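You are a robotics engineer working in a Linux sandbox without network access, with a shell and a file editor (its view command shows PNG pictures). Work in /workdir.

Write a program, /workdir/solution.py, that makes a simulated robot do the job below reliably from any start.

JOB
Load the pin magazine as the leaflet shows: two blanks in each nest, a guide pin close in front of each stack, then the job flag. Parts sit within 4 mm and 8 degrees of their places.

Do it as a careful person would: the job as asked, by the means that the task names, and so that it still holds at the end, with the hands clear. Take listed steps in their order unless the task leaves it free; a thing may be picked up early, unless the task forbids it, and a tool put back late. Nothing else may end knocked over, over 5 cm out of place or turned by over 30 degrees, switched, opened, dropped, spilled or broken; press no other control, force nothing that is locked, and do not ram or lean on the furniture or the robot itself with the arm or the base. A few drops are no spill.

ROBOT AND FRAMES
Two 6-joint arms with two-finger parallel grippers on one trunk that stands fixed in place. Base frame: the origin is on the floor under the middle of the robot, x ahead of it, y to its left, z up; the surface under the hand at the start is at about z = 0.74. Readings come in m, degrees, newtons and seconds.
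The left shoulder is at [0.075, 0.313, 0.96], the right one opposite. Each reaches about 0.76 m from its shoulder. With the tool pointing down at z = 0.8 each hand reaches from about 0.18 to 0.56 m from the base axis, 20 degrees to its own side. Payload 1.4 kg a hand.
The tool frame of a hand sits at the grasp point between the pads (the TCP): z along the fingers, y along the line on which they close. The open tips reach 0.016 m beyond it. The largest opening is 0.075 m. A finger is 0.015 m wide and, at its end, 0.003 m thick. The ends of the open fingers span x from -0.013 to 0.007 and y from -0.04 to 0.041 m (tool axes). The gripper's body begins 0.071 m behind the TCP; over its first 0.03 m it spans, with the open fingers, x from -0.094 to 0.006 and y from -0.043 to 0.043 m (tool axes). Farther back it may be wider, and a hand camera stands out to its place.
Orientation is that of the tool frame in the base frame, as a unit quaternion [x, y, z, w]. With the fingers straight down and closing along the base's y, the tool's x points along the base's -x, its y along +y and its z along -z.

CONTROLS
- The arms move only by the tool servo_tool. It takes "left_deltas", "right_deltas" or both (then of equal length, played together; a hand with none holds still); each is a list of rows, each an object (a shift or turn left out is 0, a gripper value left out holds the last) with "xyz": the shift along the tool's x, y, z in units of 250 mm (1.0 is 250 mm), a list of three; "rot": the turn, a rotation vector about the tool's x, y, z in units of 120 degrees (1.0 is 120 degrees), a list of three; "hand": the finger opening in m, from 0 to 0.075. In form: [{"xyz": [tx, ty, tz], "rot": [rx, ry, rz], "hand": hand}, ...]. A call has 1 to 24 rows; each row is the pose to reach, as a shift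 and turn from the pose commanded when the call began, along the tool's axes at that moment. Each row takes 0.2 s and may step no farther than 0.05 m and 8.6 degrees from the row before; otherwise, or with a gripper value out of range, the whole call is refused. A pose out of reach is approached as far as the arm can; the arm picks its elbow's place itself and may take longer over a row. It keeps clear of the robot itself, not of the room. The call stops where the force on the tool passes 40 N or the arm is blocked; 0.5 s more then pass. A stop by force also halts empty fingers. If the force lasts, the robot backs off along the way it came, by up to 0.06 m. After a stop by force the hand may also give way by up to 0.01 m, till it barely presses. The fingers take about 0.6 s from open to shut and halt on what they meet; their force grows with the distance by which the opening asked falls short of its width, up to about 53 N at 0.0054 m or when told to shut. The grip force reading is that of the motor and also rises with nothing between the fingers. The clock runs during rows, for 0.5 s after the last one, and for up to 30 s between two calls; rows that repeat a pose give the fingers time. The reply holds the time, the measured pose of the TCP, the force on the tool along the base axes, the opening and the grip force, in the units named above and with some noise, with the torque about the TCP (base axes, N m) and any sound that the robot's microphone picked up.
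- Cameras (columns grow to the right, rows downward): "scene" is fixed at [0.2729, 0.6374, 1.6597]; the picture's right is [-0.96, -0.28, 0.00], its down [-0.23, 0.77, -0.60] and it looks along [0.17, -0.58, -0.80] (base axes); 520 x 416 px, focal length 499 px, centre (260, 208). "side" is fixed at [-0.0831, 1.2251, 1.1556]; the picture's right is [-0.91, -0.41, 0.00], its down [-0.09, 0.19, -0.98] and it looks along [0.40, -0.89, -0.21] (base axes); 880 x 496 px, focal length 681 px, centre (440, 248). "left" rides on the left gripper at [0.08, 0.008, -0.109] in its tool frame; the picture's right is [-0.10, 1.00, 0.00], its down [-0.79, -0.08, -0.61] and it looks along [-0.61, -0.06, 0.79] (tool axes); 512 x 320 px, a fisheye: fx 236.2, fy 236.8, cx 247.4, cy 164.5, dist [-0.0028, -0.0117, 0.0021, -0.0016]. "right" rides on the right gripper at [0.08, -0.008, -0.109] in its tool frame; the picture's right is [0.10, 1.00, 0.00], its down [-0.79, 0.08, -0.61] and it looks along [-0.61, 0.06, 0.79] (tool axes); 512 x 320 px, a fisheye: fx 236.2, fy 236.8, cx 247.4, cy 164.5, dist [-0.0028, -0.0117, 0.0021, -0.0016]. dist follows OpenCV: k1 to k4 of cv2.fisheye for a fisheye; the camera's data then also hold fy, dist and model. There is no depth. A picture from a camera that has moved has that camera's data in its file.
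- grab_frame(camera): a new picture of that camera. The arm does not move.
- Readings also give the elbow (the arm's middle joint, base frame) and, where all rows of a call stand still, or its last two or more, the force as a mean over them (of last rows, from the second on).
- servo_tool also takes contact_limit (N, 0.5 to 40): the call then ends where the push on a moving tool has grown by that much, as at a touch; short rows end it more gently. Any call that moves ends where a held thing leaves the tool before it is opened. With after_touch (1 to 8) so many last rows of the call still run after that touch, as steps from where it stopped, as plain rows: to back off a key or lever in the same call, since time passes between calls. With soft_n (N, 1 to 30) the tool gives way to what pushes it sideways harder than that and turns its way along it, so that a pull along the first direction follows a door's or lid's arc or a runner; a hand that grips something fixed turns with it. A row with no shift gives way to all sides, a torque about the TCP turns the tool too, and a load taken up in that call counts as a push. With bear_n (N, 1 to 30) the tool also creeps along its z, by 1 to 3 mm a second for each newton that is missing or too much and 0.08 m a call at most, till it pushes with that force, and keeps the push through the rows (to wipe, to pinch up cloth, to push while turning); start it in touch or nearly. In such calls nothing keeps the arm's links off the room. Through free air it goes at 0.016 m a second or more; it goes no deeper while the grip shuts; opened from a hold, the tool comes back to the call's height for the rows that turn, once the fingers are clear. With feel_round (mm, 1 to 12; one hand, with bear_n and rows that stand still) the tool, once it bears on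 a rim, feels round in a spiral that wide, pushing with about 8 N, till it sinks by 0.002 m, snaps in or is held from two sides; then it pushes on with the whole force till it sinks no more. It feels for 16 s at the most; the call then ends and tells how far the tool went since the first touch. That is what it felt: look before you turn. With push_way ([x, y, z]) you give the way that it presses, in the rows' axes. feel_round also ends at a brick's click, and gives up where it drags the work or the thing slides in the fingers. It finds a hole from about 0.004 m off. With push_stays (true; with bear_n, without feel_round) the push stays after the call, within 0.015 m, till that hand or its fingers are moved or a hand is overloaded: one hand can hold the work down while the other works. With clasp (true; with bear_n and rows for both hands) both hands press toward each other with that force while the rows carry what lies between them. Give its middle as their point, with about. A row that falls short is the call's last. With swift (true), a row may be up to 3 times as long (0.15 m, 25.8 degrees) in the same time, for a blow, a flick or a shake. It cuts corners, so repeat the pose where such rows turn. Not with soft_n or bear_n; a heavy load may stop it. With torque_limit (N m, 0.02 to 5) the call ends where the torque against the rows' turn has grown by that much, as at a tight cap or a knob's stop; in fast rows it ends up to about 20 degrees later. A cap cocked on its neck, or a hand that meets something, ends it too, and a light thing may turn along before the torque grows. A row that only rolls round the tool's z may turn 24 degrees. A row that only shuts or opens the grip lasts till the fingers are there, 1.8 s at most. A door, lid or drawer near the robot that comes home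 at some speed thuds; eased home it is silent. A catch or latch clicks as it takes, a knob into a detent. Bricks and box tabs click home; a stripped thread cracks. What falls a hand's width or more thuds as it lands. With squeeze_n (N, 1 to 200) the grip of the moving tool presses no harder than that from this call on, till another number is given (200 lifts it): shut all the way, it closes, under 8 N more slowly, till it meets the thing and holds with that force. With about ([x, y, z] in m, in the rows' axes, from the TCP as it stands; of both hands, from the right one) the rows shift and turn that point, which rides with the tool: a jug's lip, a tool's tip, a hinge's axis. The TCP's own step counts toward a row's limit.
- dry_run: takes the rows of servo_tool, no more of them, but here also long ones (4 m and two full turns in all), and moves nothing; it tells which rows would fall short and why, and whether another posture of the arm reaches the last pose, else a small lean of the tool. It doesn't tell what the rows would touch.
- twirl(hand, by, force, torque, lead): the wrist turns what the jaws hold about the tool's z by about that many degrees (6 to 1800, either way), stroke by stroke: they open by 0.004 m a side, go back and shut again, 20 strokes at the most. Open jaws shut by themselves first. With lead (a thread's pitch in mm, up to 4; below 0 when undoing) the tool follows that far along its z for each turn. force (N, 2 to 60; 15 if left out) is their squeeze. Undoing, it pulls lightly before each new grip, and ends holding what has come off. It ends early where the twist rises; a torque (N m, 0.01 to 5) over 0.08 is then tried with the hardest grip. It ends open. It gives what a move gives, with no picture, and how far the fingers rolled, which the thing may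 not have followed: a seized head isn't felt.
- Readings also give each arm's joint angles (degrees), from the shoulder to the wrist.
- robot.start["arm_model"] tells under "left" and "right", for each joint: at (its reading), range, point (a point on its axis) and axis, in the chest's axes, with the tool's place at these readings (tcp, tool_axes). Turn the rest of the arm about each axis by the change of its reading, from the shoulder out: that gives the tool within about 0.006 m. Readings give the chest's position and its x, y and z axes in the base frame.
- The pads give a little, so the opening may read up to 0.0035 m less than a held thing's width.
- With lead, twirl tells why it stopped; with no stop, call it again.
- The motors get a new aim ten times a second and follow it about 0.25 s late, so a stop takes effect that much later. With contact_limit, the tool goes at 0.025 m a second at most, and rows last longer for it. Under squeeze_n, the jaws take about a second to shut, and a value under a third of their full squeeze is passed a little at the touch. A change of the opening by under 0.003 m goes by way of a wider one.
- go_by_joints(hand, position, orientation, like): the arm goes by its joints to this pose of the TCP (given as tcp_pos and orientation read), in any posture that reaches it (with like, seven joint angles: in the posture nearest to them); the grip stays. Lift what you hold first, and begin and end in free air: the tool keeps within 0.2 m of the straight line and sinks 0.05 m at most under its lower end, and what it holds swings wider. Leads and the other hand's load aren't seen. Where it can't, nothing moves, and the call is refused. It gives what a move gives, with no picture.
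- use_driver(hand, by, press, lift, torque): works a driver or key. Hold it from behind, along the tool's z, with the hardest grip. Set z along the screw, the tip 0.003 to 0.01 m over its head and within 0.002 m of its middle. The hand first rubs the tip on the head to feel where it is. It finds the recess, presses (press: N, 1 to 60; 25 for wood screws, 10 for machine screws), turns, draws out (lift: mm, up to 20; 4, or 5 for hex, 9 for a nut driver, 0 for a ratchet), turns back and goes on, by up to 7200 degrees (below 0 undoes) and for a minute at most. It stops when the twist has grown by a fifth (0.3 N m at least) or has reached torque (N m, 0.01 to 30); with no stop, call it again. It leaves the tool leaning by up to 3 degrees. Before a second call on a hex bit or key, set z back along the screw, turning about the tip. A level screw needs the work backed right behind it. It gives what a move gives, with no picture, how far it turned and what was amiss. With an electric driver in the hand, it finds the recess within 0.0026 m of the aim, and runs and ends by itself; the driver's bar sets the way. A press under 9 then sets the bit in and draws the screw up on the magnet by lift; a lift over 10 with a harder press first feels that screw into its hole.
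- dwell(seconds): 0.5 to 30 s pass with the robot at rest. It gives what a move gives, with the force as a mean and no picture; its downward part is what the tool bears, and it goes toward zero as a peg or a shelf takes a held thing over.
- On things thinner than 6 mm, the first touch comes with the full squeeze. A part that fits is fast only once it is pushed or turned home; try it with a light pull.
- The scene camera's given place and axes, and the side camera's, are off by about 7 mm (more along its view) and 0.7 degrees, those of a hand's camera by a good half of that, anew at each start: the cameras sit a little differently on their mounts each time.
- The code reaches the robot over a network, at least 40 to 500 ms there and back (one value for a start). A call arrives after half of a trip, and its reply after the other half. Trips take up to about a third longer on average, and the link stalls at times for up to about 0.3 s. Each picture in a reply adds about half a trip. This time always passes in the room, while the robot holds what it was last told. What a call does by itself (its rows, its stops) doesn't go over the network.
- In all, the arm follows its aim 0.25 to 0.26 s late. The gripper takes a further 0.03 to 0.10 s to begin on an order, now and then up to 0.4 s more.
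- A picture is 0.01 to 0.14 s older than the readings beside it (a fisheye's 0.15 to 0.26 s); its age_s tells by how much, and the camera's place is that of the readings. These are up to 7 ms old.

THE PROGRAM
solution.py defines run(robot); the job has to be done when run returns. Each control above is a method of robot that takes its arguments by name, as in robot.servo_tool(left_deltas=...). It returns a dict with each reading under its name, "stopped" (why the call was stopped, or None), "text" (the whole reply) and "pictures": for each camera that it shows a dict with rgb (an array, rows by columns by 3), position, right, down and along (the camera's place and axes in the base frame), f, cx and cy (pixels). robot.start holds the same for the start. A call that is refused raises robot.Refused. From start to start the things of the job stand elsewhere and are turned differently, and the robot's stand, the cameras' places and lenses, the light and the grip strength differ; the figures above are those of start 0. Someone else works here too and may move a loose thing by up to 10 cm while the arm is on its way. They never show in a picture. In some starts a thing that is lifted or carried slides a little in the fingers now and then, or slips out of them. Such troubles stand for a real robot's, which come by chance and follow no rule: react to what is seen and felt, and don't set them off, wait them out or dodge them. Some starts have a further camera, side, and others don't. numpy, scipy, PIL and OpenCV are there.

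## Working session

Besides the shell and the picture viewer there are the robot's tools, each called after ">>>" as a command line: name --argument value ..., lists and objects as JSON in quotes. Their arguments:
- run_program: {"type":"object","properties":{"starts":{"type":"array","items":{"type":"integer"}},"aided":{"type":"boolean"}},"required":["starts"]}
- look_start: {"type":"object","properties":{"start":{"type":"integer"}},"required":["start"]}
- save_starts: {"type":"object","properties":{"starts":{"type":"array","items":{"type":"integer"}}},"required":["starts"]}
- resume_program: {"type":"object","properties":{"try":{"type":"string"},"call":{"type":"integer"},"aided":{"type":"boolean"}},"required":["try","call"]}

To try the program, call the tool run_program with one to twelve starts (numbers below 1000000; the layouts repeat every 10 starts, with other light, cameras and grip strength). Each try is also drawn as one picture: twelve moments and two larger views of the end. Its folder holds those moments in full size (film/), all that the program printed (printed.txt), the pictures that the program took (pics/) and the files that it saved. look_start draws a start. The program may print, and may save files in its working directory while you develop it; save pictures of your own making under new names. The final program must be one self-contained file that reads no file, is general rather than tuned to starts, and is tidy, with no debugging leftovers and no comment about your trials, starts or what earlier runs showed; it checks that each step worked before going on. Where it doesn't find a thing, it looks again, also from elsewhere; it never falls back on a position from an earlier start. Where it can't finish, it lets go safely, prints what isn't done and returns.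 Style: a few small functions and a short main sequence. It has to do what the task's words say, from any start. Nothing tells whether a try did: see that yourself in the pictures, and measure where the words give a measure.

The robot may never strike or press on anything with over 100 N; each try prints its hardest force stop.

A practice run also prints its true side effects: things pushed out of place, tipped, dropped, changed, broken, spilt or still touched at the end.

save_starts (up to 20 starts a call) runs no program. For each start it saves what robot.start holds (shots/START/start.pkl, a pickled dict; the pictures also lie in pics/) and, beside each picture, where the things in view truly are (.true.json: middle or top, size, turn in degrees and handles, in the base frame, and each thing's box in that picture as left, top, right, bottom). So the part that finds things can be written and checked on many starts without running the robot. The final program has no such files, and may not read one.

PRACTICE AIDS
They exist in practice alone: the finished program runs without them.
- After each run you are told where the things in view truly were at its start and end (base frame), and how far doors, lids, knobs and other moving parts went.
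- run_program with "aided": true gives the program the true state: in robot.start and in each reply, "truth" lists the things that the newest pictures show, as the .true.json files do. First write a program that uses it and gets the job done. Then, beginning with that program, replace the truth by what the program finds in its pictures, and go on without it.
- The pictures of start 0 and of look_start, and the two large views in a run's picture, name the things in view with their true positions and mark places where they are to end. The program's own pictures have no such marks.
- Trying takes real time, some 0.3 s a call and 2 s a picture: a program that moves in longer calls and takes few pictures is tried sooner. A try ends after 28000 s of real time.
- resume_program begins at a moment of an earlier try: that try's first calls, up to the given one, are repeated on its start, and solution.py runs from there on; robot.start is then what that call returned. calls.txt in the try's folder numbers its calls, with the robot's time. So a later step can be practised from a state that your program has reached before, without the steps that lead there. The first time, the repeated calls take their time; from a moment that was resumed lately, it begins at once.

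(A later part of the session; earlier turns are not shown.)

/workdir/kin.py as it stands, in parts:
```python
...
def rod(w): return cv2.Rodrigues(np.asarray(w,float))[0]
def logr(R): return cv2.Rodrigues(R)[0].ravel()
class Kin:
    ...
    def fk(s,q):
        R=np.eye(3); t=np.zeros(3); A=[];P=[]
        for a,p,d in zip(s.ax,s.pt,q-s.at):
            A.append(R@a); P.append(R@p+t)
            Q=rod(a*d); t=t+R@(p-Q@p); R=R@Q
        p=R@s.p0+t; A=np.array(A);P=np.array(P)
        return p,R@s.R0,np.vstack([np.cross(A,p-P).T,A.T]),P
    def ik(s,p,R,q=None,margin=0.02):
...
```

View /workdir/runs/003_start0/film.png

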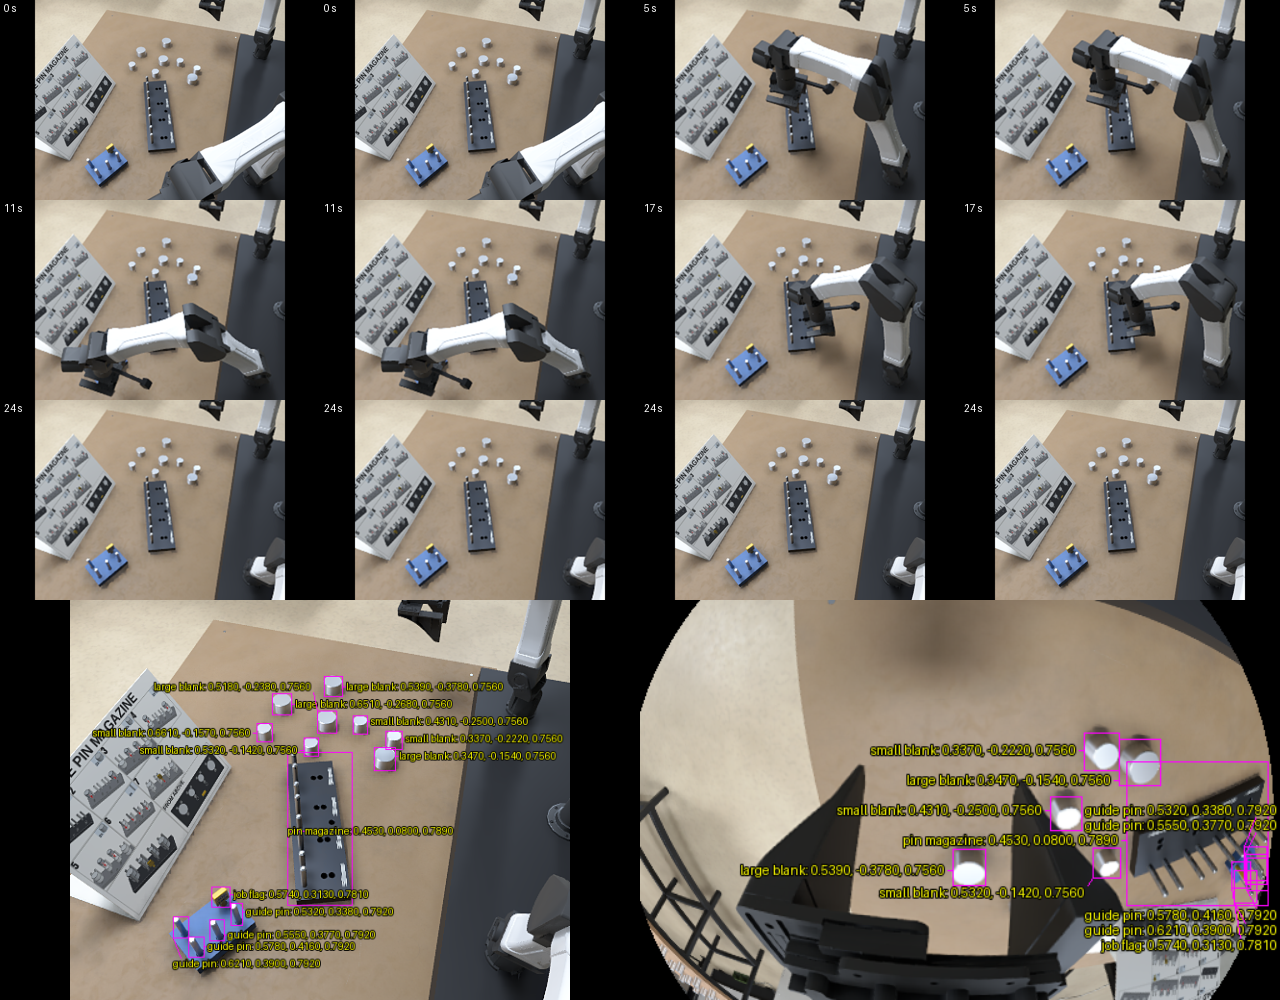

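```bash
cd /workdir; cat > lib1.py <<'E'
import pickle
DOWN=np.diag([-1.,1,-1])
def Rz(a): return Rot.from_euler('z',a,degrees=True).as_matrix()
def Ry(a): return Rot.from_euler('y',a,degrees=True).as_matrix()
def tool(yaw,pitch=0): return Rz(yaw)@Ry(-pitch)@DOWN
LOG=[]
class Arm:
    def __init__(s,robot,side):
        s.r=robot; s.side=side; s.last=robot.start; s.k=Kin(robot.start,side)
        s.p=s.pos.copy(); s.R=s.rot.copy()
    @property
    def pos(s): return np.array(s.last[s.side+'_tcp_pos'])
    @property
    def q(s): return np.radians(s.last[s.side+'_joint angles'])[s.k.use]
    @property
    def rot(s): return Rot.from_quat(s.last[s.side+'_orientation']).as_matrix()
    def send(s,poses,hand=None,**kw):
        rows=[dict(xyz=list(s.R.T@(p-s.p)/.25),rot=list(np.degrees(logr(s.R.T@R))/120)) for p,R in poses]
        if hand is not None:
            for r in rows: r['hand']=hand
        s.last=s.r.servo_tool(**{s.side+'_deltas':rows},**kw)
        s.p,s.R=poses[-1]
        e=np.degrees(logr(s.rot@s.R.T))
        print('mv',s.side[0],'t',s.last['time'],'cmd',s.p.round(4),'err',((s.pos-s.p)*1000).round(1),e.round(1),'F',s.last[s.side+'_ft_force'],'op',s.last[s.side+'_opening'],s.last['stopped'],[(k,v) for k,v in s.last.items() if 'reach' in k])
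    def move(s,p=None,R=None,hand=None,step=0.04,hold=0,**kw):
        p=s.p if p is None else np.array(p,float); R=s.R if R is None else R
        w=logr(s.R.T@R); n=max(1,int(np.ceil(max(np.linalg.norm(p-s.p)/step,np.degrees(np.linalg.norm(w))/8))))
        P=[(s.p+(p-s.p)*k/n,s.R@rod(w*k/n)) for k in list(range(1,n+1))+[n]*hold]
        for i in range(0,len(P),24): s.send(P[i:i+24],hand,**kw)
    def go(s,p,R,hand=None,hold=1):
        q0,_=s.k.ik(s.p,s.R,s.q); q1,ok=s.k.ik(np.array(p,float),R,q0)
        if not ok: print('unreachable',p); return False
        n=1
        while True:
            P=[s.k.fk(q0+(q1-q0)*k/n)[:2] for k in range(n+1)]
            if all(np.linalg.norm(a[0]-b[0])<.04 and np.linalg.norm(logr(a[1].T@b[1]))<.135 for a,b in zip(P,P[1:])): break
            n+=1
        P=P[1:]+P[-1:]*hold
        for i in range(0,len(P),24): s.send(P[i:i+24],hand)
        return True
    def look(s,tag='',cam=None):
        r=s.r.grab_frame(camera=cam or s.side); LOG.append((tag,r,s.last)); return r
def save(): pickle.dump(LOG,open('log.pkl','wb'))
E
cat kin.py lib1.py > solution.py; cat >> solution.py <<'E'
def run(robot):
    L=Arm(robot,'left'); R=Arm(robot,'right')
    L.go([.45,.3,1.0],tool(0,25))
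    for y in (.25,.15,0.05):
        L.go([.66,y,1.04],tool(-10,62)) and L.look('leaf')
    for y in (0.05,.15,.25):
        L.go([.64,y,.93],tool(-10,45)) and L.look('leaf')
    L.go([.72,.2,1.0],tool(-10,65)) and L.look('leaf')
    L.go([.72,.2,.9],tool(-10,55)) and L.look('leaf')
    L.go([.45,.08,.96],tool(21,15)) and L.look('mag')
    for d in (-.12,0,.12):
        c=np.array([.453,.08,0])+Rz(21)@[0.03,d,0.88]
        L.go(c,tool(0,{-.12:35,0:15,.12:0}[d])) and L.look('mag')
    L.go([.576,.364,.9],tool(0,15)) and L.look('rack')
    L.go([.3,.45,.95],tool(0))
    for h in (.075,.05,.025,0):
        L.move(hand=h,hold=3); L.look('fing')
    save()
E
```

```text
(no output)
```

>>> run_program --starts '[0]' --aided true

```text
start 0: the program ran to its end; ended at 34 s after 36 calls; force stops 0; side effects: none; picture: runs/004_start0/film.png
truly, at the start (base frame, m): pin magazine middle [0.453, 0.08, 0.789], turned -69.0 degrees; large blank middle [0.347, -0.154, 0.756], turned -89.0 degrees; large blank middle [0.539, -0.378, 0.756], turned 132.0 degrees; small blank middle [0.431, -0.25, 0.756], turned -41.0 degrees; small blank middle [0.661, -0.157, 0.756], turned 79.0 degrees; small blank middle [0.532, -0.142, 0.756], turned 10.0 degrees; small blank middle [0.337, -0.222, 0.756], turned -26.0 degrees; large blank middle [0.651, -0.268, 0.756], turned -142.0 degrees; large blank middle [0.518, -0.238, 0.756], turned 46.0 degrees; guide pin middle [0.578, 0.416, 0.792], turned -121.0 degrees; guide pin middle [0.555, 0.377, 0.792], turned -121.0 degrees; guide pin middle [0.532, 0.338, 0.792], turned -121.0 degrees; guide pin middle [0.621, 0.39, 0.792], turned -121.0 degrees; job flag middle [0.574, 0.313, 0.781], turned -121.0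 degrees; pin rack middle [0.576, 0.364, 0.753], turned -121.0 degrees
truly, at the end (base frame, m): pin magazine middle [0.453, 0.08, 0.789], turned -69.0 degrees; large blank middle [0.347, -0.154, 0.756], turned -89.0 degrees; large blank middle [0.539, -0.378, 0.756], turned 132.0 degrees; small blank middle [0.431, -0.25, 0.756], turned -41.0 degrees; small blank middle [0.661, -0.157, 0.756], turned 79.0 degrees; small blank middle [0.532, -0.142, 0.756], turned 10.0 degrees; small blank middle [0.337, -0.222, 0.756], turned -26.0 degrees; large blank middle [0.651, -0.268, 0.756], turned -142.0 degrees; large blank middle [0.518, -0.238, 0.756], turned 46.0 degrees; guide pin middle [0.578, 0.416, 0.792], turned -121.0 degrees; guide pin middle [0.555, 0.377, 0.792], turned -121.0 degrees; guide pin middle [0.532, 0.338, 0.792], turned -121.0 degrees; guide pin middle [0.621, 0.39, 0.792], turned -121.0 degrees; job flag middle [0.574, 0.313, 0.781], turned -121.0 degrees; pin rack middle [0.576, 0.364, 0.753], turned -121.0 degrees
mv l t 2.6 cmd [0.45 0.3  1.  ] err [-5.2  1.8 -0.6] [ 0.3  0.5 -0.3] F [-4.2, 1.2, -1.4] op 0.0751 None []
mv l t 4.8 cmd [0.66 0.25 1.04] err [-6.   4.9 -0.7] [-0.2  0.6  0.9] F [-4.8, 0.8, -1.8] op 0.0751 None []
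mv l t 6.2 cmd [0.66 0.15 1.04] err [-2.2  0.6  4.3] [-0.2 -0.5 -0.5] F [-4.0, 1.1, -1.5] op 0.0751 None []
mv l t 7.7 cmd [0.66 0.05 1.04] err [-3.3  1.6  4.7] [-0.2 -0.5 -0.4] F [-5.0, 3.2, -2.5] op 0.0751 None []
mv l t 9.1 cmd [0.64 0.05 0.93] err [-2.4  1.2  6.2] [ 0.1 -1.  -0.1] F [0.6, 0.6, -0.1] op 0.0751 None []
mv l t 10.6 cmd [0.64 0.15 0.93] err [ 0.1  2.5 -6.1] [0.1 0.4 0.6] F [5.3, -1.8, 0.2] op 0.0751 None []
mv l t 12.0 cmd [0.64 0.25 0.93] err [ 0.2  0.4 -8.5] [0.  1.  0.5] F [5.2, -0.4, 1.1] op 0.0751 None []
mv l t 13.7 cmd [0.72 0.2  1.  ] err [-2.2  2.6  1.2] [ 0.3  0.4 -0.3] F [-5.6, 1.6, -0.6] op 0.0751 None []
mv l t 15.1 cmd [0.72 0.2  0.9 ] err [0.1 1.6 6.1] [-0.2 -0.8 -0.2] F [-10.4, 1.9, -1.0] op 0.0751 None []
mv l t 17.6 cmd [0.45 0.08 0.96] err [ 1.8 -0.8 -8. ] [-0.3  0.3 -0.4] F [4.3, -2.3, 1.6] op 0.0751 None []
mv l t 19.2 cmd [ 0.524  -0.0213  0.88  ] err [-1.2  3.   4.2] [-0.8  0.1  0.6] F [0.4, -0.5, 1.0] op 0.0751 None []
mv l t 20.9 cmd [0.481  0.0908 0.88  ] err [ 2.  -2.7 -5.4] [ 0.4 -0.1  0.3] F [4.9, -2.8, 0.9] op 0.0751 None []
mv l t 22.5 cmd [0.438  0.2028 0.88  ] err [ 3.7 -0.7 -7. ] [0.5 0.  0.3] F [3.8, -1.4, 0.5] op 0.0751 None []
mv l t 24.7 cmd [0.576 0.364 0.9  ] err [-1.9  0.5 -0.5] [0.4 0.2 0.4] F [3.9, 0.0, 1.6] op 0.0751 None []
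mv l t 27.4 cmd [0.3  0.45 0.95] err [ 4.9 -1.9 -1.8] [-0.3  0.2  0.3] F [3.3, 1.2, 0.5] op 0.0751 None []
mv l t 28.7 cmd [0.3  0.45 0.95] err [ 4.9 -1.9 -1.8] [-0.3  0.2  0.5] F [2.3, 0.7, 1.3] op 0.0751 None []
mv l t 30.4 cmd [0.3  0.45 0.95] err [ 3.8 -2.4 -2.3] [-0.3  0.3  0.3] F [2.5, 1.8, -0.3] op 0.05 None []
mv l t 32.0 cmd [0.3  0.45 0.95] err [ 3.  -2.2 -3.1] [-0.5  0.3  0.1] F [1.4, 0.5, 0.9] op 0.0252 None []
mv l t 33.6 cmd [0.3  0.45 0.95] err [ 3.1 -2.3 -3.1] [-0.5  0.3  0.1] F [1.7, 1.3, 0.8] op 0.0 None []
```

```bash
cd /workdir; cat > sheet.py <<'E'
import sys,pickle,numpy as np,cv2
log=pickle.load(open(sys.argv[1]+'/log.pkl','rb'))
idx=eval(sys.argv[2]); cols=int(sys.argv[3]); sc=float(sys.argv[4]) if len(sys.argv)>4 else 1
ims=[]
for i in idx:
    c,p=list(log[i][1]['pictures'].items())[0]
    im=p['rgb'][::-1,::-1] if c in('left','right') else p['rgb']
    im=cv2.resize(im,(int(512*sc),int(320*sc)),interpolation=cv2.INTER_CUBIC)
    cv2.putText(im,f'{i} {log[i][0]}',(5,20),0,.6,(255,0,0),2); ims.append(im)
while len(ims)%cols: ims.append(ims[0]*0)
cv2.imwrite('v/a.png',np.vstack([np.hstack(ims[i:i+cols]) for i in range(0,len(ims),cols)])[:,:,::-1])
E
d=$(ls -d runs/*|tail -1); echo $d; python3 sheet.py $d 'range(len(log))' 3
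```

```text
runs/004_start0
```

View /workdir/v/a.png

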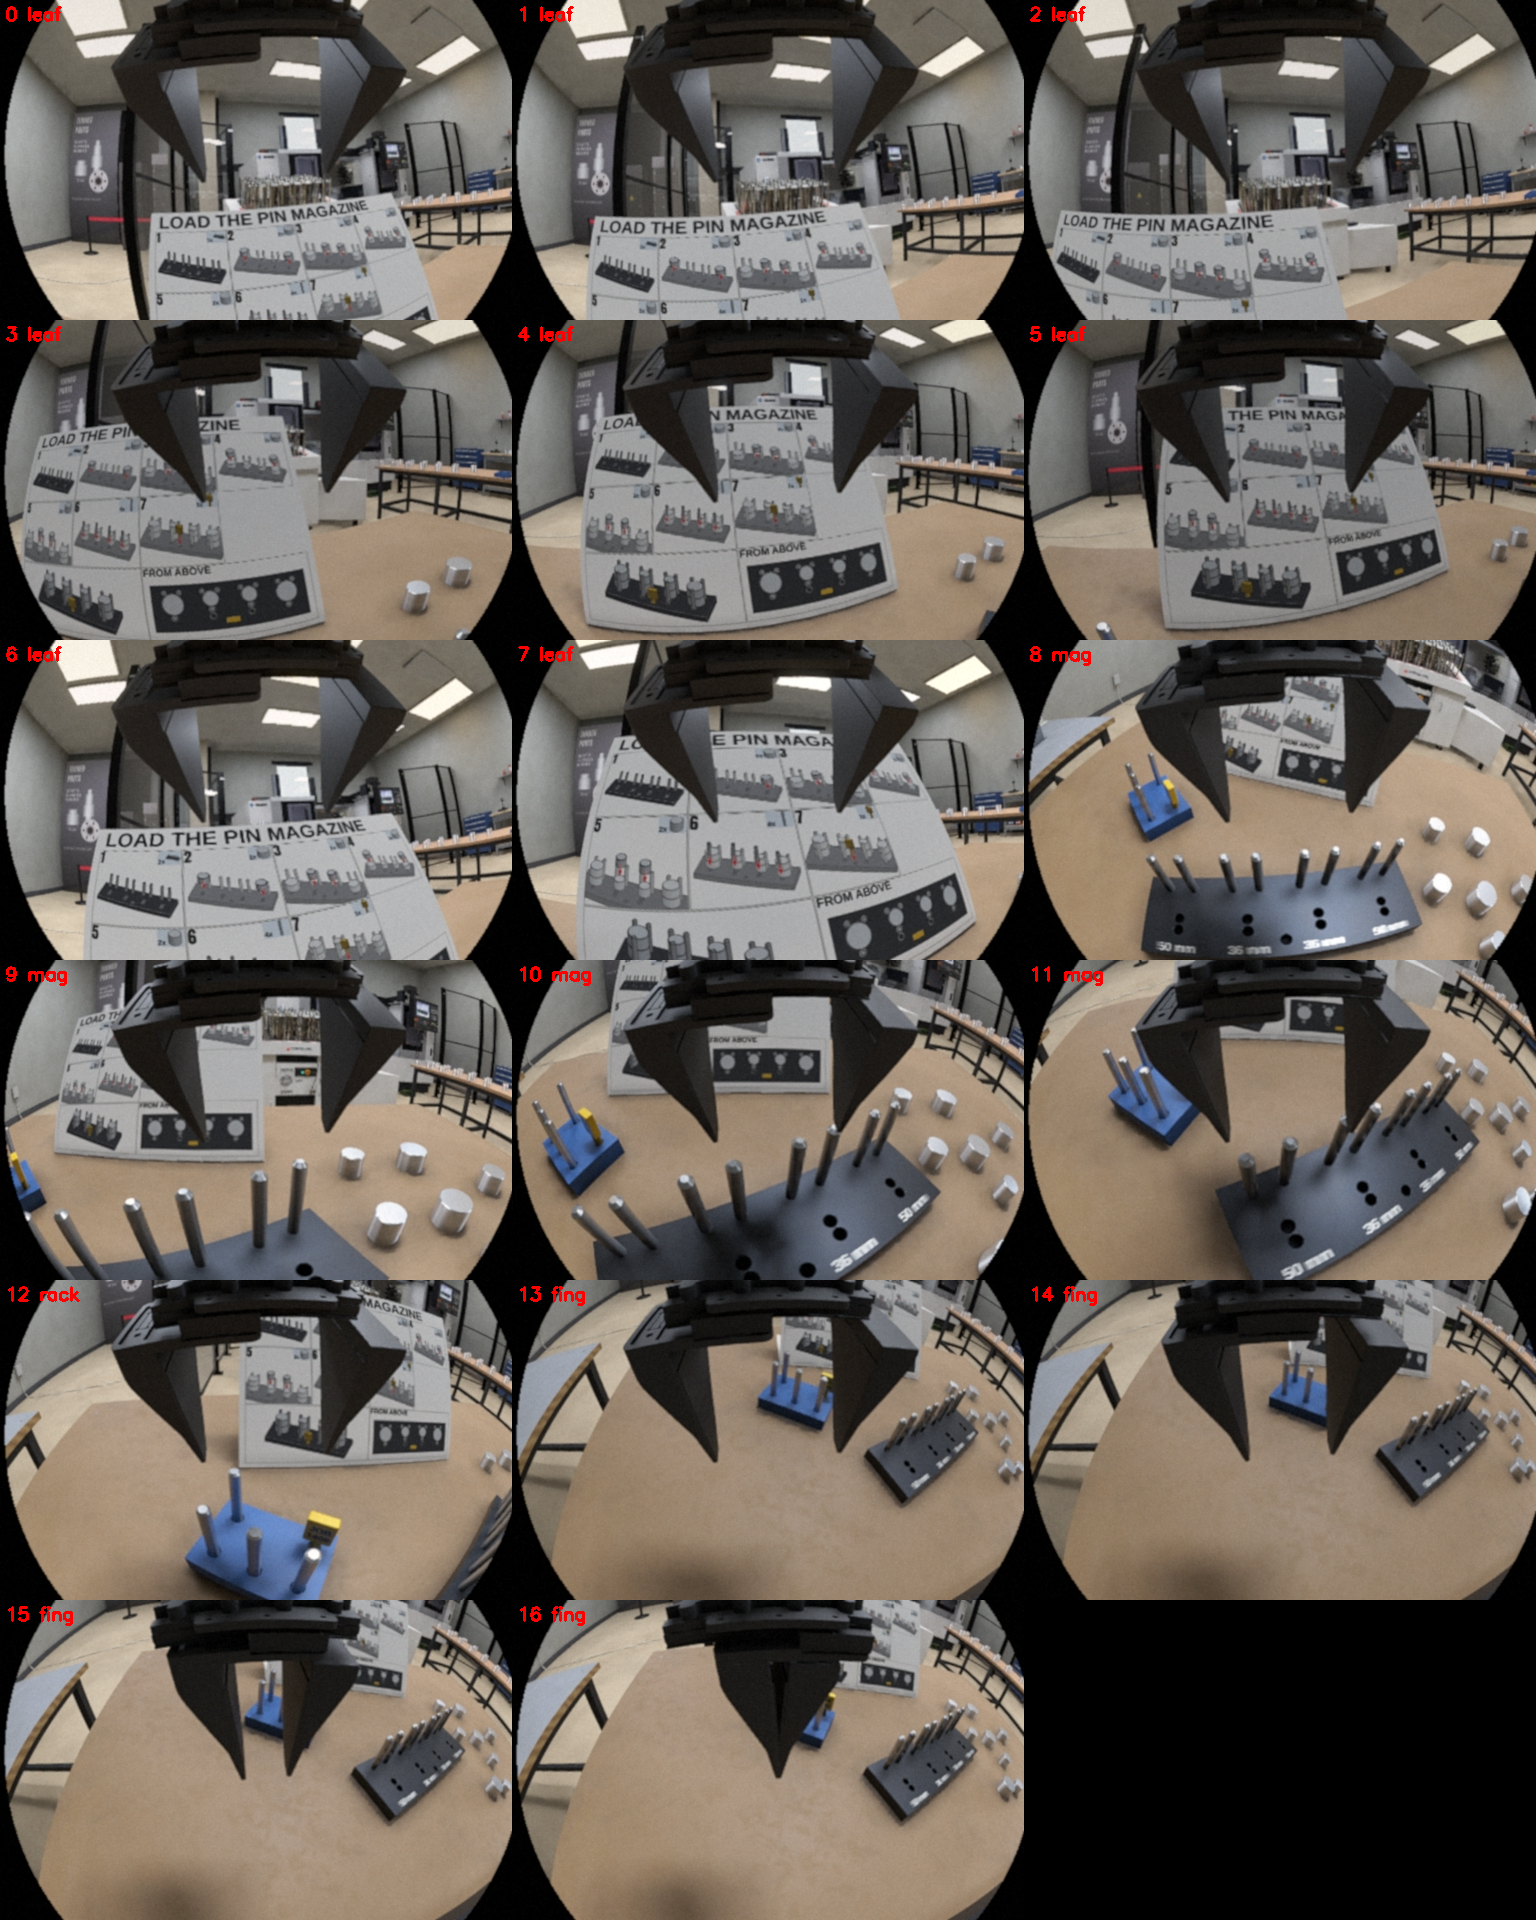

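```bash
cd /workdir; cat > z.py <<'E'
import pickle,numpy as np,cv2
log=pickle.load(open('runs/004_start0/log.pkl','rb'))
g=lambda i:log[i][1]['pictures']['left']['rgb'][::-1,::-1]
f=lambda im,w:cv2.resize(im,(w,int(w*im.shape[0]/im.shape[1])),interpolation=cv2.INTER_LANCZOS4)
a=f(g(6)[190:290,85:430],1380); b=f(g(7)[150:320,55:470],1380); c=f(g(3)[225:320,30:325],1380)
cv2.imwrite('v/a.png',np.clip(np.vstack([a,b,c])[:,:,::-1]*1.5,0,255).astype('u1'))
E
python3 z.py
```

```text
(no output)
```

View /workdir/v/a.png

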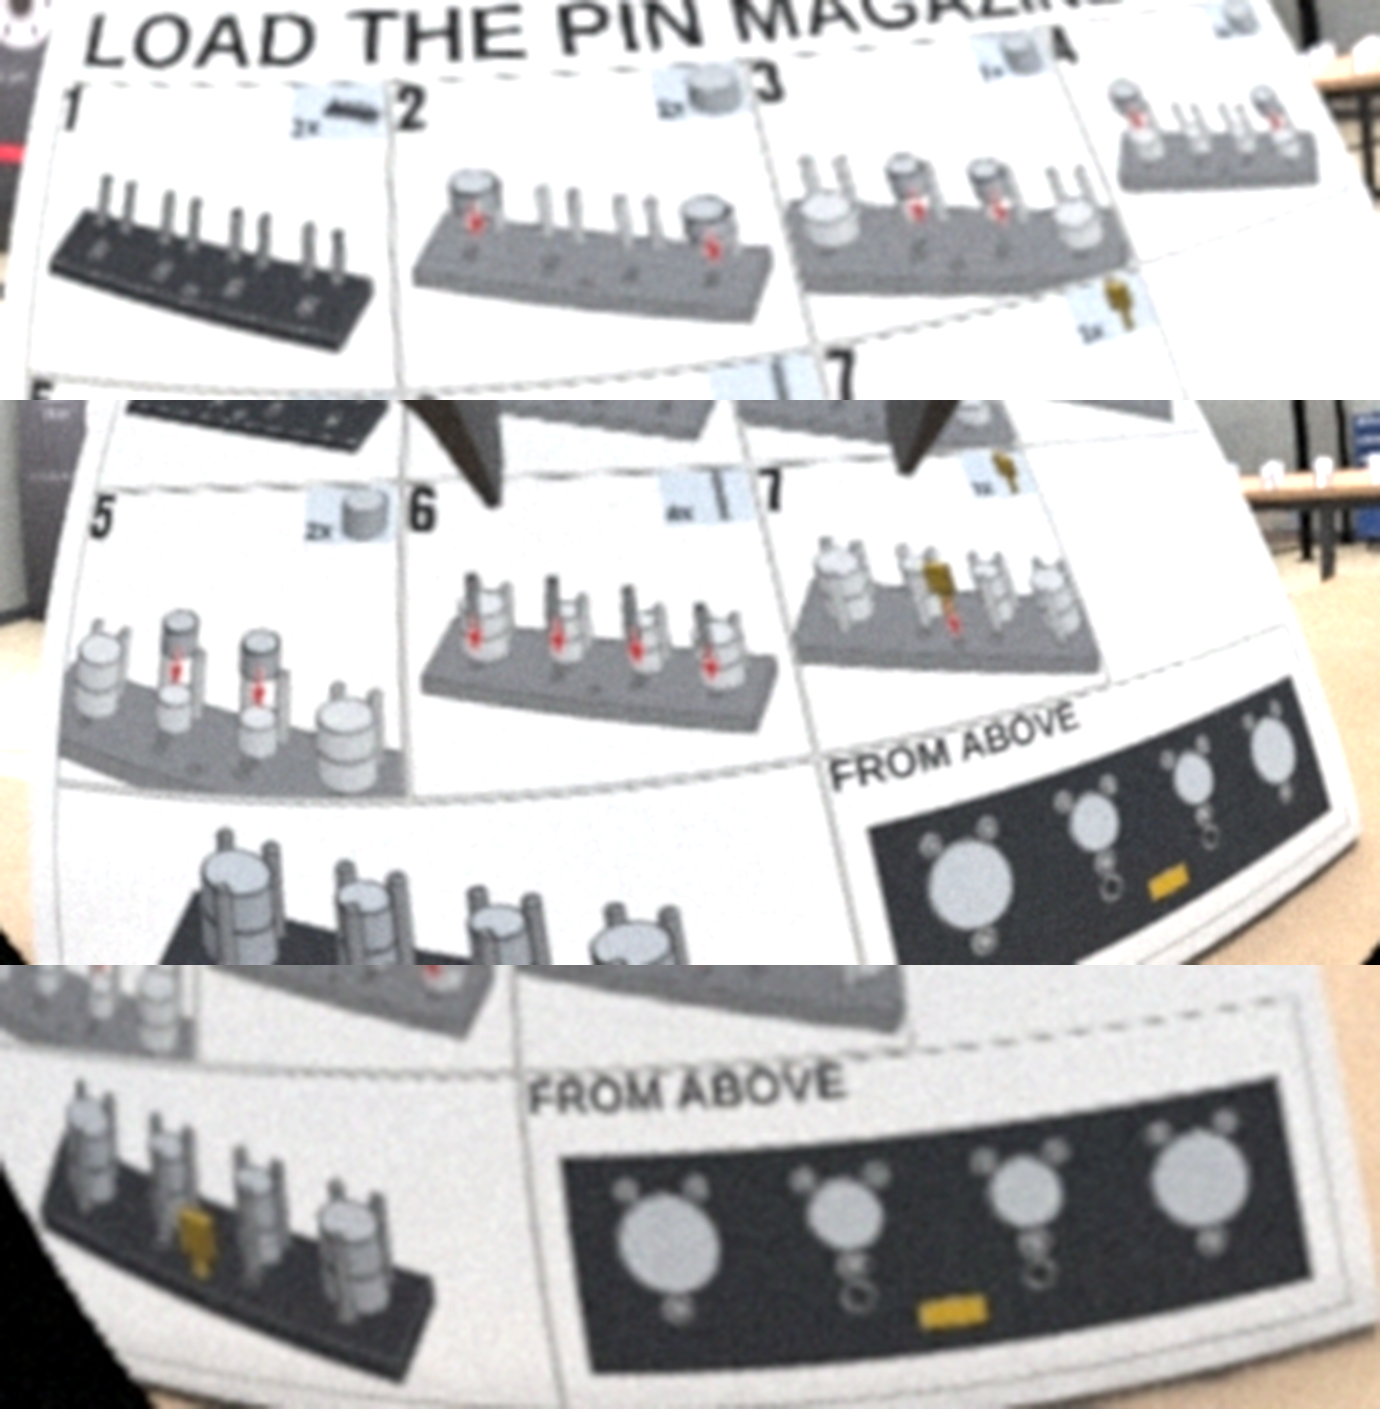

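```bash
cd /workdir; cat kin.py lib1.py > solution.py; cat >> solution.py <<'E'
import io,contextlib
def run(robot):
  with contextlib.redirect_stdout(io.StringIO()):
    rng=np.random.default_rng(1)
    T={t['name']:t for t in robot.start['truth']}
    m=T['pin magazine']; c=np.array(m['centre'])
    A={s:Arm(robot,s) for s in('left','right')}
    park=lambda a:a.go([.22,.52*(1 if a.side=='left' else -1),.96],tool(0))
    park(A['left']); park(A['right'])
    fr=[]
    for side,a in A.items():
        b=a.k.pt[0]; n=0
        while n<22:
            t=c+Rz(m['yaw'])@[rng.uniform(-.14,.14),0,0]
            if side=='left' and n>=17: t=np.array(T['pin rack']['centre'])
            az=np.degrees(np.arctan2(t[1]-b[1],t[0]-b[0]))
            R=Rz(az)@Ry(-rng.uniform(0,50))@Rz(rng.uniform(-60,60))@DOWN
            d=R@[-.5+rng.uniform(0,.4),0,.8]
            p=t.copy(); p[2]=.78
            cam=p-d/np.linalg.norm(d)*rng.uniform(.18,.32)
            p=cam-R@[.08,0,-.109]
            if p[2]<.895 or cam[2]<.89 or not a.k.ik(p,R,a.q,.08)[1]: continue
            a.go(p,R,hand=[.075,.05,.036,.012][n%4],hold=3); a.look(side); n+=1
        a.go(b*[1,1,0]+[.5,0,.92],tool(0,30))
        q=a.k.ik(a.p,a.R,a.q)[0]
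        for dq in [.3]*6+[-.3]*10+[.15]*16+[0]*3:
            q=q+np.radians(dq)*np.array([.6,.6,.6,1,1,1]); a.send([a.k.fk(q)[:2]]); fr.append((side,q,a.last))
        park(a)
    pickle.dump(fr,open('fr.pkl','wb')); pickle.dump(robot.start,open('start.pkl','wb'))
    save()
E
```

```text
(no output)
```

>>> run_program --starts '[0,6,11,13]' --aided true

```text
start 0: the program ran to its end; ended at 189 s after 165 calls; force stops 0; side effects: none; picture: runs/005_start0/film.png
truly, at the start (base frame, m): pin magazine middle [0.453, 0.08, 0.789], turned -69.0 degrees; large blank middle [0.347, -0.154, 0.756], turned -89.0 degrees; large blank middle [0.539, -0.378, 0.756], turned 132.0 degrees; small blank middle [0.431, -0.25, 0.756], turned -41.0 degrees; small blank middle [0.661, -0.157, 0.756], turned 79.0 degrees; small blank middle [0.532, -0.142, 0.756], turned 10.0 degrees; small blank middle [0.337, -0.222, 0.756], turned -26.0 degrees; large blank middle [0.651, -0.268, 0.756], turned -142.0 degrees; large blank middle [0.518, -0.238, 0.756], turned 46.0 degrees; guide pin middle [0.578, 0.416, 0.792], turned -121.0 degrees; guide pin middle [0.555, 0.377, 0.792], turned -121.0 degrees; guide pin middle [0.532, 0.338, 0.792], turned -121.0 degrees; guide pin middle [0.621, 0.39, 0.792], turned -121.0 degrees; job flag middle [0.574, 0.313, 0.781], turned -121.0 degrees; pin rack middle [0.576, 0.364, 0.753], turned -121.0 degrees
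truly, at the end (base frame, m): pin magazine middle [0.453, 0.08, 0.789], turned -69.0 degrees; large blank middle [0.347, -0.154, 0.756], turned -89.0 degrees; large blank middle [0.539, -0.378, 0.756], turned 132.0 degrees; small blank middle [0.431, -0.25, 0.756], turned -41.0 degrees; small blank middle [0.661, -0.157, 0.756], turned 79.0 degrees; small blank middle [0.532, -0.142, 0.756], turned 10.0 degrees; small blank middle [0.337, -0.222, 0.756], turned -26.0 degrees; large blank middle [0.651, -0.268, 0.756], turned -142.0 degrees; large blank middle [0.518, -0.238, 0.756], turned 46.0 degrees; guide pin middle [0.578, 0.416, 0.792], turned -121.0 degrees; guide pin middle [0.555, 0.377, 0.792], turned -121.0 degrees; guide pin middle [0.532, 0.338, 0.792], turned -121.0 degrees; guide pin middle [0.621, 0.39, 0.792], turned -121.0 degrees; job flag middle [0.574, 0.313, 0.781], turned -121.0 degrees; pin rack middle [0.576, 0.364, 0.753], turned -121.0 degrees

start 6: the program ran to its end; ended at 194 s after 164 calls; force stops 0; side effects: none; picture: runs/005_start6/film.png
truly, at the start (base frame, m): pin magazine middle [0.498, 0.033, 0.789], turned -108.0 degrees; large blank middle [0.392, -0.203, 0.756], turned -80.0 degrees; large blank middle [0.696, -0.389, 0.756], turned -85.0 degrees; small blank middle [0.49, -0.256, 0.756], turned -63.0 degrees; small blank middle [0.648, -0.209, 0.756], turned -56.0 degrees; small blank middle [0.579, -0.198, 0.756], turned -77.0 degrees; small blank middle [0.378, -0.277, 0.756], turned 77.0 degrees; large blank middle [0.677, -0.304, 0.756], turned 27.0 degrees; large blank middle [0.588, -0.343, 0.756], turned 13.0 degrees; guide pin middle [0.52, 0.412, 0.792], turned -98.0 degrees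; guide pin middle [0.514, 0.367, 0.792], turned -98.0 degrees; guide pin middle [0.507, 0.323, 0.792], turned -98.0 degrees; guide pin middle [0.57, 0.404, 0.792], turned -98.0 degrees; job flag middle [0.557, 0.315, 0.781], turned -98.0 degrees; pin rack middle [0.538, 0.363, 0.753], turned -98.0 degrees
truly, at the end (base frame, m): pin magazine middle [0.498, 0.033, 0.789], turned -108.0 degrees; large blank middle [0.392, -0.203, 0.756], turned -80.0 degrees; large blank middle [0.696, -0.389, 0.756], turned -85.0 degrees; small blank middle [0.49, -0.256, 0.756], turned -63.0 degrees; small blank middle [0.648, -0.209, 0.756], turned -56.0 degrees; small blank middle [0.579, -0.198, 0.756], turned -77.0 degrees; small blank middle [0.378, -0.277, 0.756], turned 77.0 degrees; large blank middle [0.677, -0.304, 0.756], turned 27.0 degrees; large blank middle [0.588, -0.343, 0.756], turned 13.0 degrees; guide pin middle [0.52, 0.412, 0.792], turned -98.0 degrees; guide pin middle [0.514, 0.367, 0.792], turned -98.0 degrees; guide pin middle [0.507, 0.323, 0.792], turned -98.0 degrees; guide pin middle [0.57, 0.404, 0.792], turned -98.0 degrees; job flag middle [0.557, 0.315, 0.781], turned -98.0 degrees; pin rack middle [0.538, 0.363, 0.753], turned -98.0 degrees

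start 11: the program ran to its end; ended at 191 s after 164 calls; force stops 0; side effects: none; picture: runs/005_start11/film.png
truly, at the start (base frame, m): pin magazine middle [0.561, -0.043, 0.789], turned -76.0 degrees; large blank middle [0.421, -0.278, 0.756], turned -76.0 degrees; large blank middle [0.625, -0.492, 0.756], turned -96.0 degrees; small blank middle [0.4, -0.381, 0.756], turned -47.0 degrees; small blank middle [0.642, -0.267, 0.756], turned -78.0 degrees; small blank middle [0.561, -0.324, 0.756], turned 21.0 degrees; small blank middle [0.462, -0.473, 0.756], turned -41.0 degrees; large blank middle [0.728, -0.387, 0.756], turned 9.0 degrees; large blank middle [0.57, -0.406, 0.756], turned 20.0 degrees; guide pin middle [0.448, 0.353, 0.792], turned -121.0 degrees; guide pin middle [0.425, 0.314, 0.792], turned -121.0 degrees; guide pin middle [0.402, 0.276, 0.792], turned -121.0 degrees; guide pin middle [0.491, 0.327, 0.792], turned -121.0 degrees; job flag middle [0.444, 0.25, 0.781], turned -121.0 degrees; pin rack middle [0.446, 0.301, 0.753], turned -121.0 degrees
truly, at the end (base frame, m): pin magazine middle [0.561, -0.043, 0.789], turned -76.0 degrees; large blank middle [0.421, -0.278, 0.756], turned -76.0 degrees; large blank middle [0.625, -0.492, 0.756], turned -96.0 degrees; small blank middle [0.4, -0.381, 0.756], turned -47.0 degrees; small blank middle [0.642, -0.267, 0.756], turned -78.0 degrees; small blank middle [0.561, -0.324, 0.756], turned 21.0 degrees; small blank middle [0.462, -0.473, 0.756], turned -41.0 degrees; large blank middle [0.728, -0.387, 0.756], turned 9.0 degrees; large blank middle [0.57, -0.406, 0.756], turned 20.0 degrees; guide pin middle [0.448, 0.353, 0.792], turned -121.0 degrees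; guide pin middle [0.425, 0.314, 0.792], turned -121.0 degrees; guide pin middle [0.402, 0.276, 0.792], turned -121.0 degrees; guide pin middle [0.491, 0.327, 0.792], turned -121.0 degrees; job flag middle [0.444, 0.25, 0.781], turned -121.0 degrees; pin rack middle [0.446, 0.301, 0.753], turned -121.0 degrees

start 13: the program ran to its end; ended at 232 s after 165 calls; force stops 0; side effects: none; picture: runs/005_start13/film.png
truly, at the start (base frame, m): pin magazine middle [0.53, 0.138, 0.789], turned -8.0 degrees; large blank middle [0.42, 0.013, 0.756], turned -98.0 degrees; large blank middle [0.67, -0.292, 0.756], turned -72.0 degrees; small blank middle [0.437, -0.08, 0.756], turned 37.0 degrees; small blank middle [0.719, -0.105, 0.756], turned -70.0 degrees; small blank middle [0.639, -0.06, 0.756], turned -24.0 degrees; small blank middle [0.486, -0.289, 0.756], turned 41.0 degrees; large blank middle [0.705, -0.209, 0.756], turned 21.0 degrees; large blank middle [0.525, -0.116, 0.756], turned 17.0 degrees; guide pin middle [0.5, 0.541, 0.792], turned -102.0 degrees; guide pin middle [0.49, 0.497, 0.792], turned -102.0 degrees; guide pin middle [0.481, 0.453, 0.792], turned -102.0 degrees; guide pin middle [0.549, 0.53, 0.792], turned -102.0 degrees; job flag middle [0.53, 0.442, 0.781], turned -102.0 degrees; pin rack middle [0.515, 0.492, 0.753], turned -102.0 degrees
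truly, at the end (base frame, m): pin magazine middle [0.53, 0.138, 0.789], turned -8.0 degrees; large blank middle [0.42, 0.013, 0.756], turned -98.0 degrees; large blank middle [0.67, -0.292, 0.756], turned -72.0 degrees; small blank middle [0.437, -0.08, 0.756], turned 37.0 degrees; small blank middle [0.719, -0.105, 0.756], turned -70.0 degrees; small blank middle [0.639, -0.06, 0.756], turned -24.0 degrees; small blank middle [0.486, -0.289, 0.756], turned 41.0 degrees; large blank middle [0.705, -0.209, 0.756], turned 21.0 degrees; large blank middle [0.525, -0.116, 0.756], turned 17.0 degrees; guide pin middle [0.5, 0.541, 0.792], turned -102.0 degrees; guide pin middle [0.49, 0.497, 0.792], turned -102.0 degrees; guide pin middle [0.481, 0.453, 0.792], turned -102.0 degrees; guide pin middle [0.549, 0.53, 0.792], turned -102.0 degrees; job flag middle [0.53, 0.442, 0.781], turned -102.0 degrees; pin rack middle [0.515, 0.492, 0.753], turned -102.0 degrees
```

```bash
cd /workdir; ls runs
```

```text
002_start1
003_start0
004_start0
005_start0
005_start11
005_start13
005_start6
```

```bash
cd /workdir; cat kin.py lib1.py > L1.py; cat > t2.py <<'E'
from L1 import *
np.set_printoptions(linewidth=200,suppress=True)
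for run in ['runs/005_start0']:
    st=pickle.load(open(run+'/start.pkl','rb')); fr=pickle.load(open(run+'/fr.pkl','rb'))
    q0=None
    for side,q,l in fr[:35]:
        k=Kin(st,side)
        m=k.ik(np.array(l[side+'_tcp_pos']),Rot.from_quat(l[side+'_orientation']).as_matrix(),q)[0]
        if q0 is None: q0=q
        print(np.degrees(q-q0).round(2)[[0,3]],np.degrees(m-q0).round(2),np.degrees(m-q).round(2),l[side+'_ft_force'])
E
python3 t2.py; python3 - <<'E'
import pickle,numpy as np,cv2
ims=[]
for s in (6,11,13):
    log=pickle.load(open(f'/workdir/runs/005_start{s}/log.pkl','rb'))
    ims.append(np.hstack([list(log[i][1]['pictures'].values())[0]['rgb'][::-1,::-1] for i in (3,19,30)]))
cv2.imwrite('/workdir/v/a.png',np.vstack(ims)[:,:,::-1])
E
```

```text
[0. 0.] [-0.26  0.53  0.15 -0.3   0.13 -0.37] [-0.26  0.53  0.15 -0.3   0.13 -0.37] [1.7, 0.4, -0.8]
[0.18 0.3 ] [-0.05  0.57  0.15 -0.24  0.1  -0.27] [-0.23  0.39 -0.03 -0.54 -0.2  -0.57] [4.8, 0.4, 0.4]
[0.36 0.6 ] [0.22 0.56 0.19 0.22 0.53 0.25] [-0.14  0.2  -0.17 -0.38 -0.07 -0.35] [-0.6, 0.6, 0.1]
[0.54 0.9 ] [0.39 0.59 0.27 0.83 0.74 0.49] [-0.15  0.05 -0.27 -0.07 -0.16 -0.41] [1.0, 0.3, 0.5]
[0.72 1.2 ] [0.52 0.58 0.39 1.09 0.96 0.8 ] [-0.2  -0.14 -0.33 -0.11 -0.24 -0.4 ] [-1.1, 0.3, -0.4]
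[0.9 1.5] [0.64 0.54 0.47 1.05 1.18 1.1 ] [-0.26 -0.36 -0.43 -0.45 -0.32 -0.4 ] [-0.5, -0.6, 0.6]
[0.72 1.2 ] [0.58 0.6  0.36 1.22 1.02 0.97] [-0.14 -0.12 -0.36  0.02 -0.18 -0.23] [-0.1, -0.2, -0.3]
[0.54 0.9 ] [0.54 0.64 0.28 1.25 1.03 1.05] [ 0.    0.1  -0.26  0.35  0.13  0.15] [-5.4, 0.1, -1.7]
[0.36 0.6 ] [0.31 0.64 0.25 1.17 0.78 0.75] [-0.05  0.28 -0.11  0.57  0.18  0.15] [-2.9, -0.1, -1.1]
[0.18 0.3 ] [0.28 0.58 0.05 1.06 0.74 0.61] [ 0.1   0.4  -0.13  0.76  0.44  0.31] [2.7, -0.1, 0.2]
[0. 0.] [ 0.24  0.6  -0.01  0.52  0.34  0.43] [ 0.24  0.6  -0.01  0.52  0.34  0.43] [-2.3, -0.3, -1.2]
[-0.18 -0.3 ] [0.15 0.51 0.13 0.1  0.36 0.1 ] [0.33 0.69 0.31 0.4  0.66 0.4 ] [0.6, -0.8, -0.8]
[-0.36 -0.6 ] [-0.05  0.54 -0.11 -0.06 -0.13 -0.22] [0.31 0.9  0.25 0.54 0.47 0.38] [1.2, -0.2, -0.7]
[-0.54 -0.9 ] [-0.29  0.4  -0.03 -0.69 -0.42 -0.62] [0.25 0.94 0.51 0.21 0.48 0.28] [-1.6, 0.4, -2.6]
[-0.72 -1.2 ] [-0.49  0.34 -0.23 -0.89 -0.85 -0.7 ] [0.23 1.06 0.49 0.31 0.35 0.5 ] [-0.2, -0.6, -2.6]
[-0.9 -1.5] [-0.66  0.16 -0.44 -1.23 -1.08 -0.92] [0.24 1.06 0.46 0.27 0.42 0.58] [-1.2, -0.2, -1.5]
[-0.81 -1.35] [-0.6   0.03 -0.42 -1.23 -0.97 -1.01] [0.21 0.84 0.39 0.12 0.38 0.34] [2.0, -0.4, -0.4]
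[-0.72 -1.2 ] [-0.55  0.03 -0.4  -1.25 -0.94 -0.97] [ 0.17  0.75  0.32 -0.05  0.26  0.23] [2.9, 0.1, -1.0]
[-0.63 -1.05] [-0.53 -0.08 -0.26 -1.06 -0.93 -0.95] [ 0.1   0.55  0.37 -0.01  0.12  0.1 ] [-1.3, -0.4, -0.6]
[-0.54 -0.9 ] [-0.49 -0.05 -0.28 -1.07 -1.05 -1.  ] [ 0.05  0.49  0.26 -0.17 -0.15 -0.1 ] [1.0, -0.1, -0.6]
[-0.45 -0.75] [-0.46 -0.07 -0.24 -1.09 -0.9  -0.89] [-0.01  0.38  0.21 -0.34 -0.15 -0.14] [3.3, 0.2, -0.2]
[-0.36 -0.6 ] [-0.45  0.03 -0.39 -0.78 -0.89 -0.88] [-0.09  0.39 -0.03 -0.18 -0.29 -0.28] [0.7, 0.0, -0.3]
[-0.27 -0.45] [-0.36  0.   -0.31 -0.84 -0.45 -0.67] [-0.09  0.27 -0.04 -0.39 -0.   -0.22] [0.4, 0.4, 0.1]
[-0.18 -0.3 ] [-0.36  0.03 -0.33 -0.63 -0.53 -0.54] [-0.18  0.21 -0.15 -0.33 -0.23 -0.24] [-2.2, 0.5, -0.5]
[-0.09 -0.15] [-0.31 -0.03 -0.07 -0.68 -0.39 -0.52] [-0.22  0.06  0.02 -0.53 -0.24 -0.37] [0.0, 0.4, -0.5]
[-0. -0.] [-0.21  0.   -0.12 -0.56 -0.15 -0.14] [-0.21  0.   -0.12 -0.56 -0.15 -0.14] [-0.7, 1.0, -0.3]
[0.09 0.15] [-0.18 -0.09  0.04 -0.15 -0.16 -0.21] [-0.27 -0.18 -0.05 -0.3  -0.31 -0.36] [-0.6, 0.5, 0.5]
[0.18 0.3 ] [-0.18 -0.07  0.09 -0.11 -0.16 -0.21] [-0.36 -0.25 -0.09 -0.41 -0.46 -0.51] [1.7, -0.1, 1.5]
[0.27 0.45] [-0.07  0.05 -0.12  0.45  0.09  0.18] [-0.34 -0.22 -0.39  0.   -0.36 -0.27] [2.1, 0.2, -0.1]
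[0.36 0.6 ] [0.   0.   0.49 0.36 0.12 0.25] [-0.36 -0.36  0.13 -0.24 -0.48 -0.35] [2.6, 0.3, 2.0]
[0.45 0.75] [0.19 0.02 0.46 0.49 0.32 0.38] [-0.26 -0.43  0.01 -0.26 -0.43 -0.37] [1.9, -0.1, 1.4]
[0.54 0.9 ] [ 0.23 -0.02  0.7   0.76  0.5   0.62] [-0.31 -0.56  0.16 -0.14 -0.4  -0.28] [-1.9, 1.0, 0.1]
[0.54 0.9 ] [0.24 0.   0.67 0.78 0.51 0.63] [-0.3  -0.54  0.13 -0.12 -0.39 -0.27] [-2.0, 1.2, 0.0]
[0.54 0.9 ] [0.24 0.   0.67 0.78 0.51 0.63] [-0.3  -0.54  0.13 -0.12 -0.39 -0.27] [-1.4, 1.3, -0.9]
[0.54 0.9 ] [0.25 0.   0.67 0.78 0.51 0.64] [-0.29 -0.54  0.13 -0.12 -0.39 -0.26] [-1.4, 0.1, 0.0]
```

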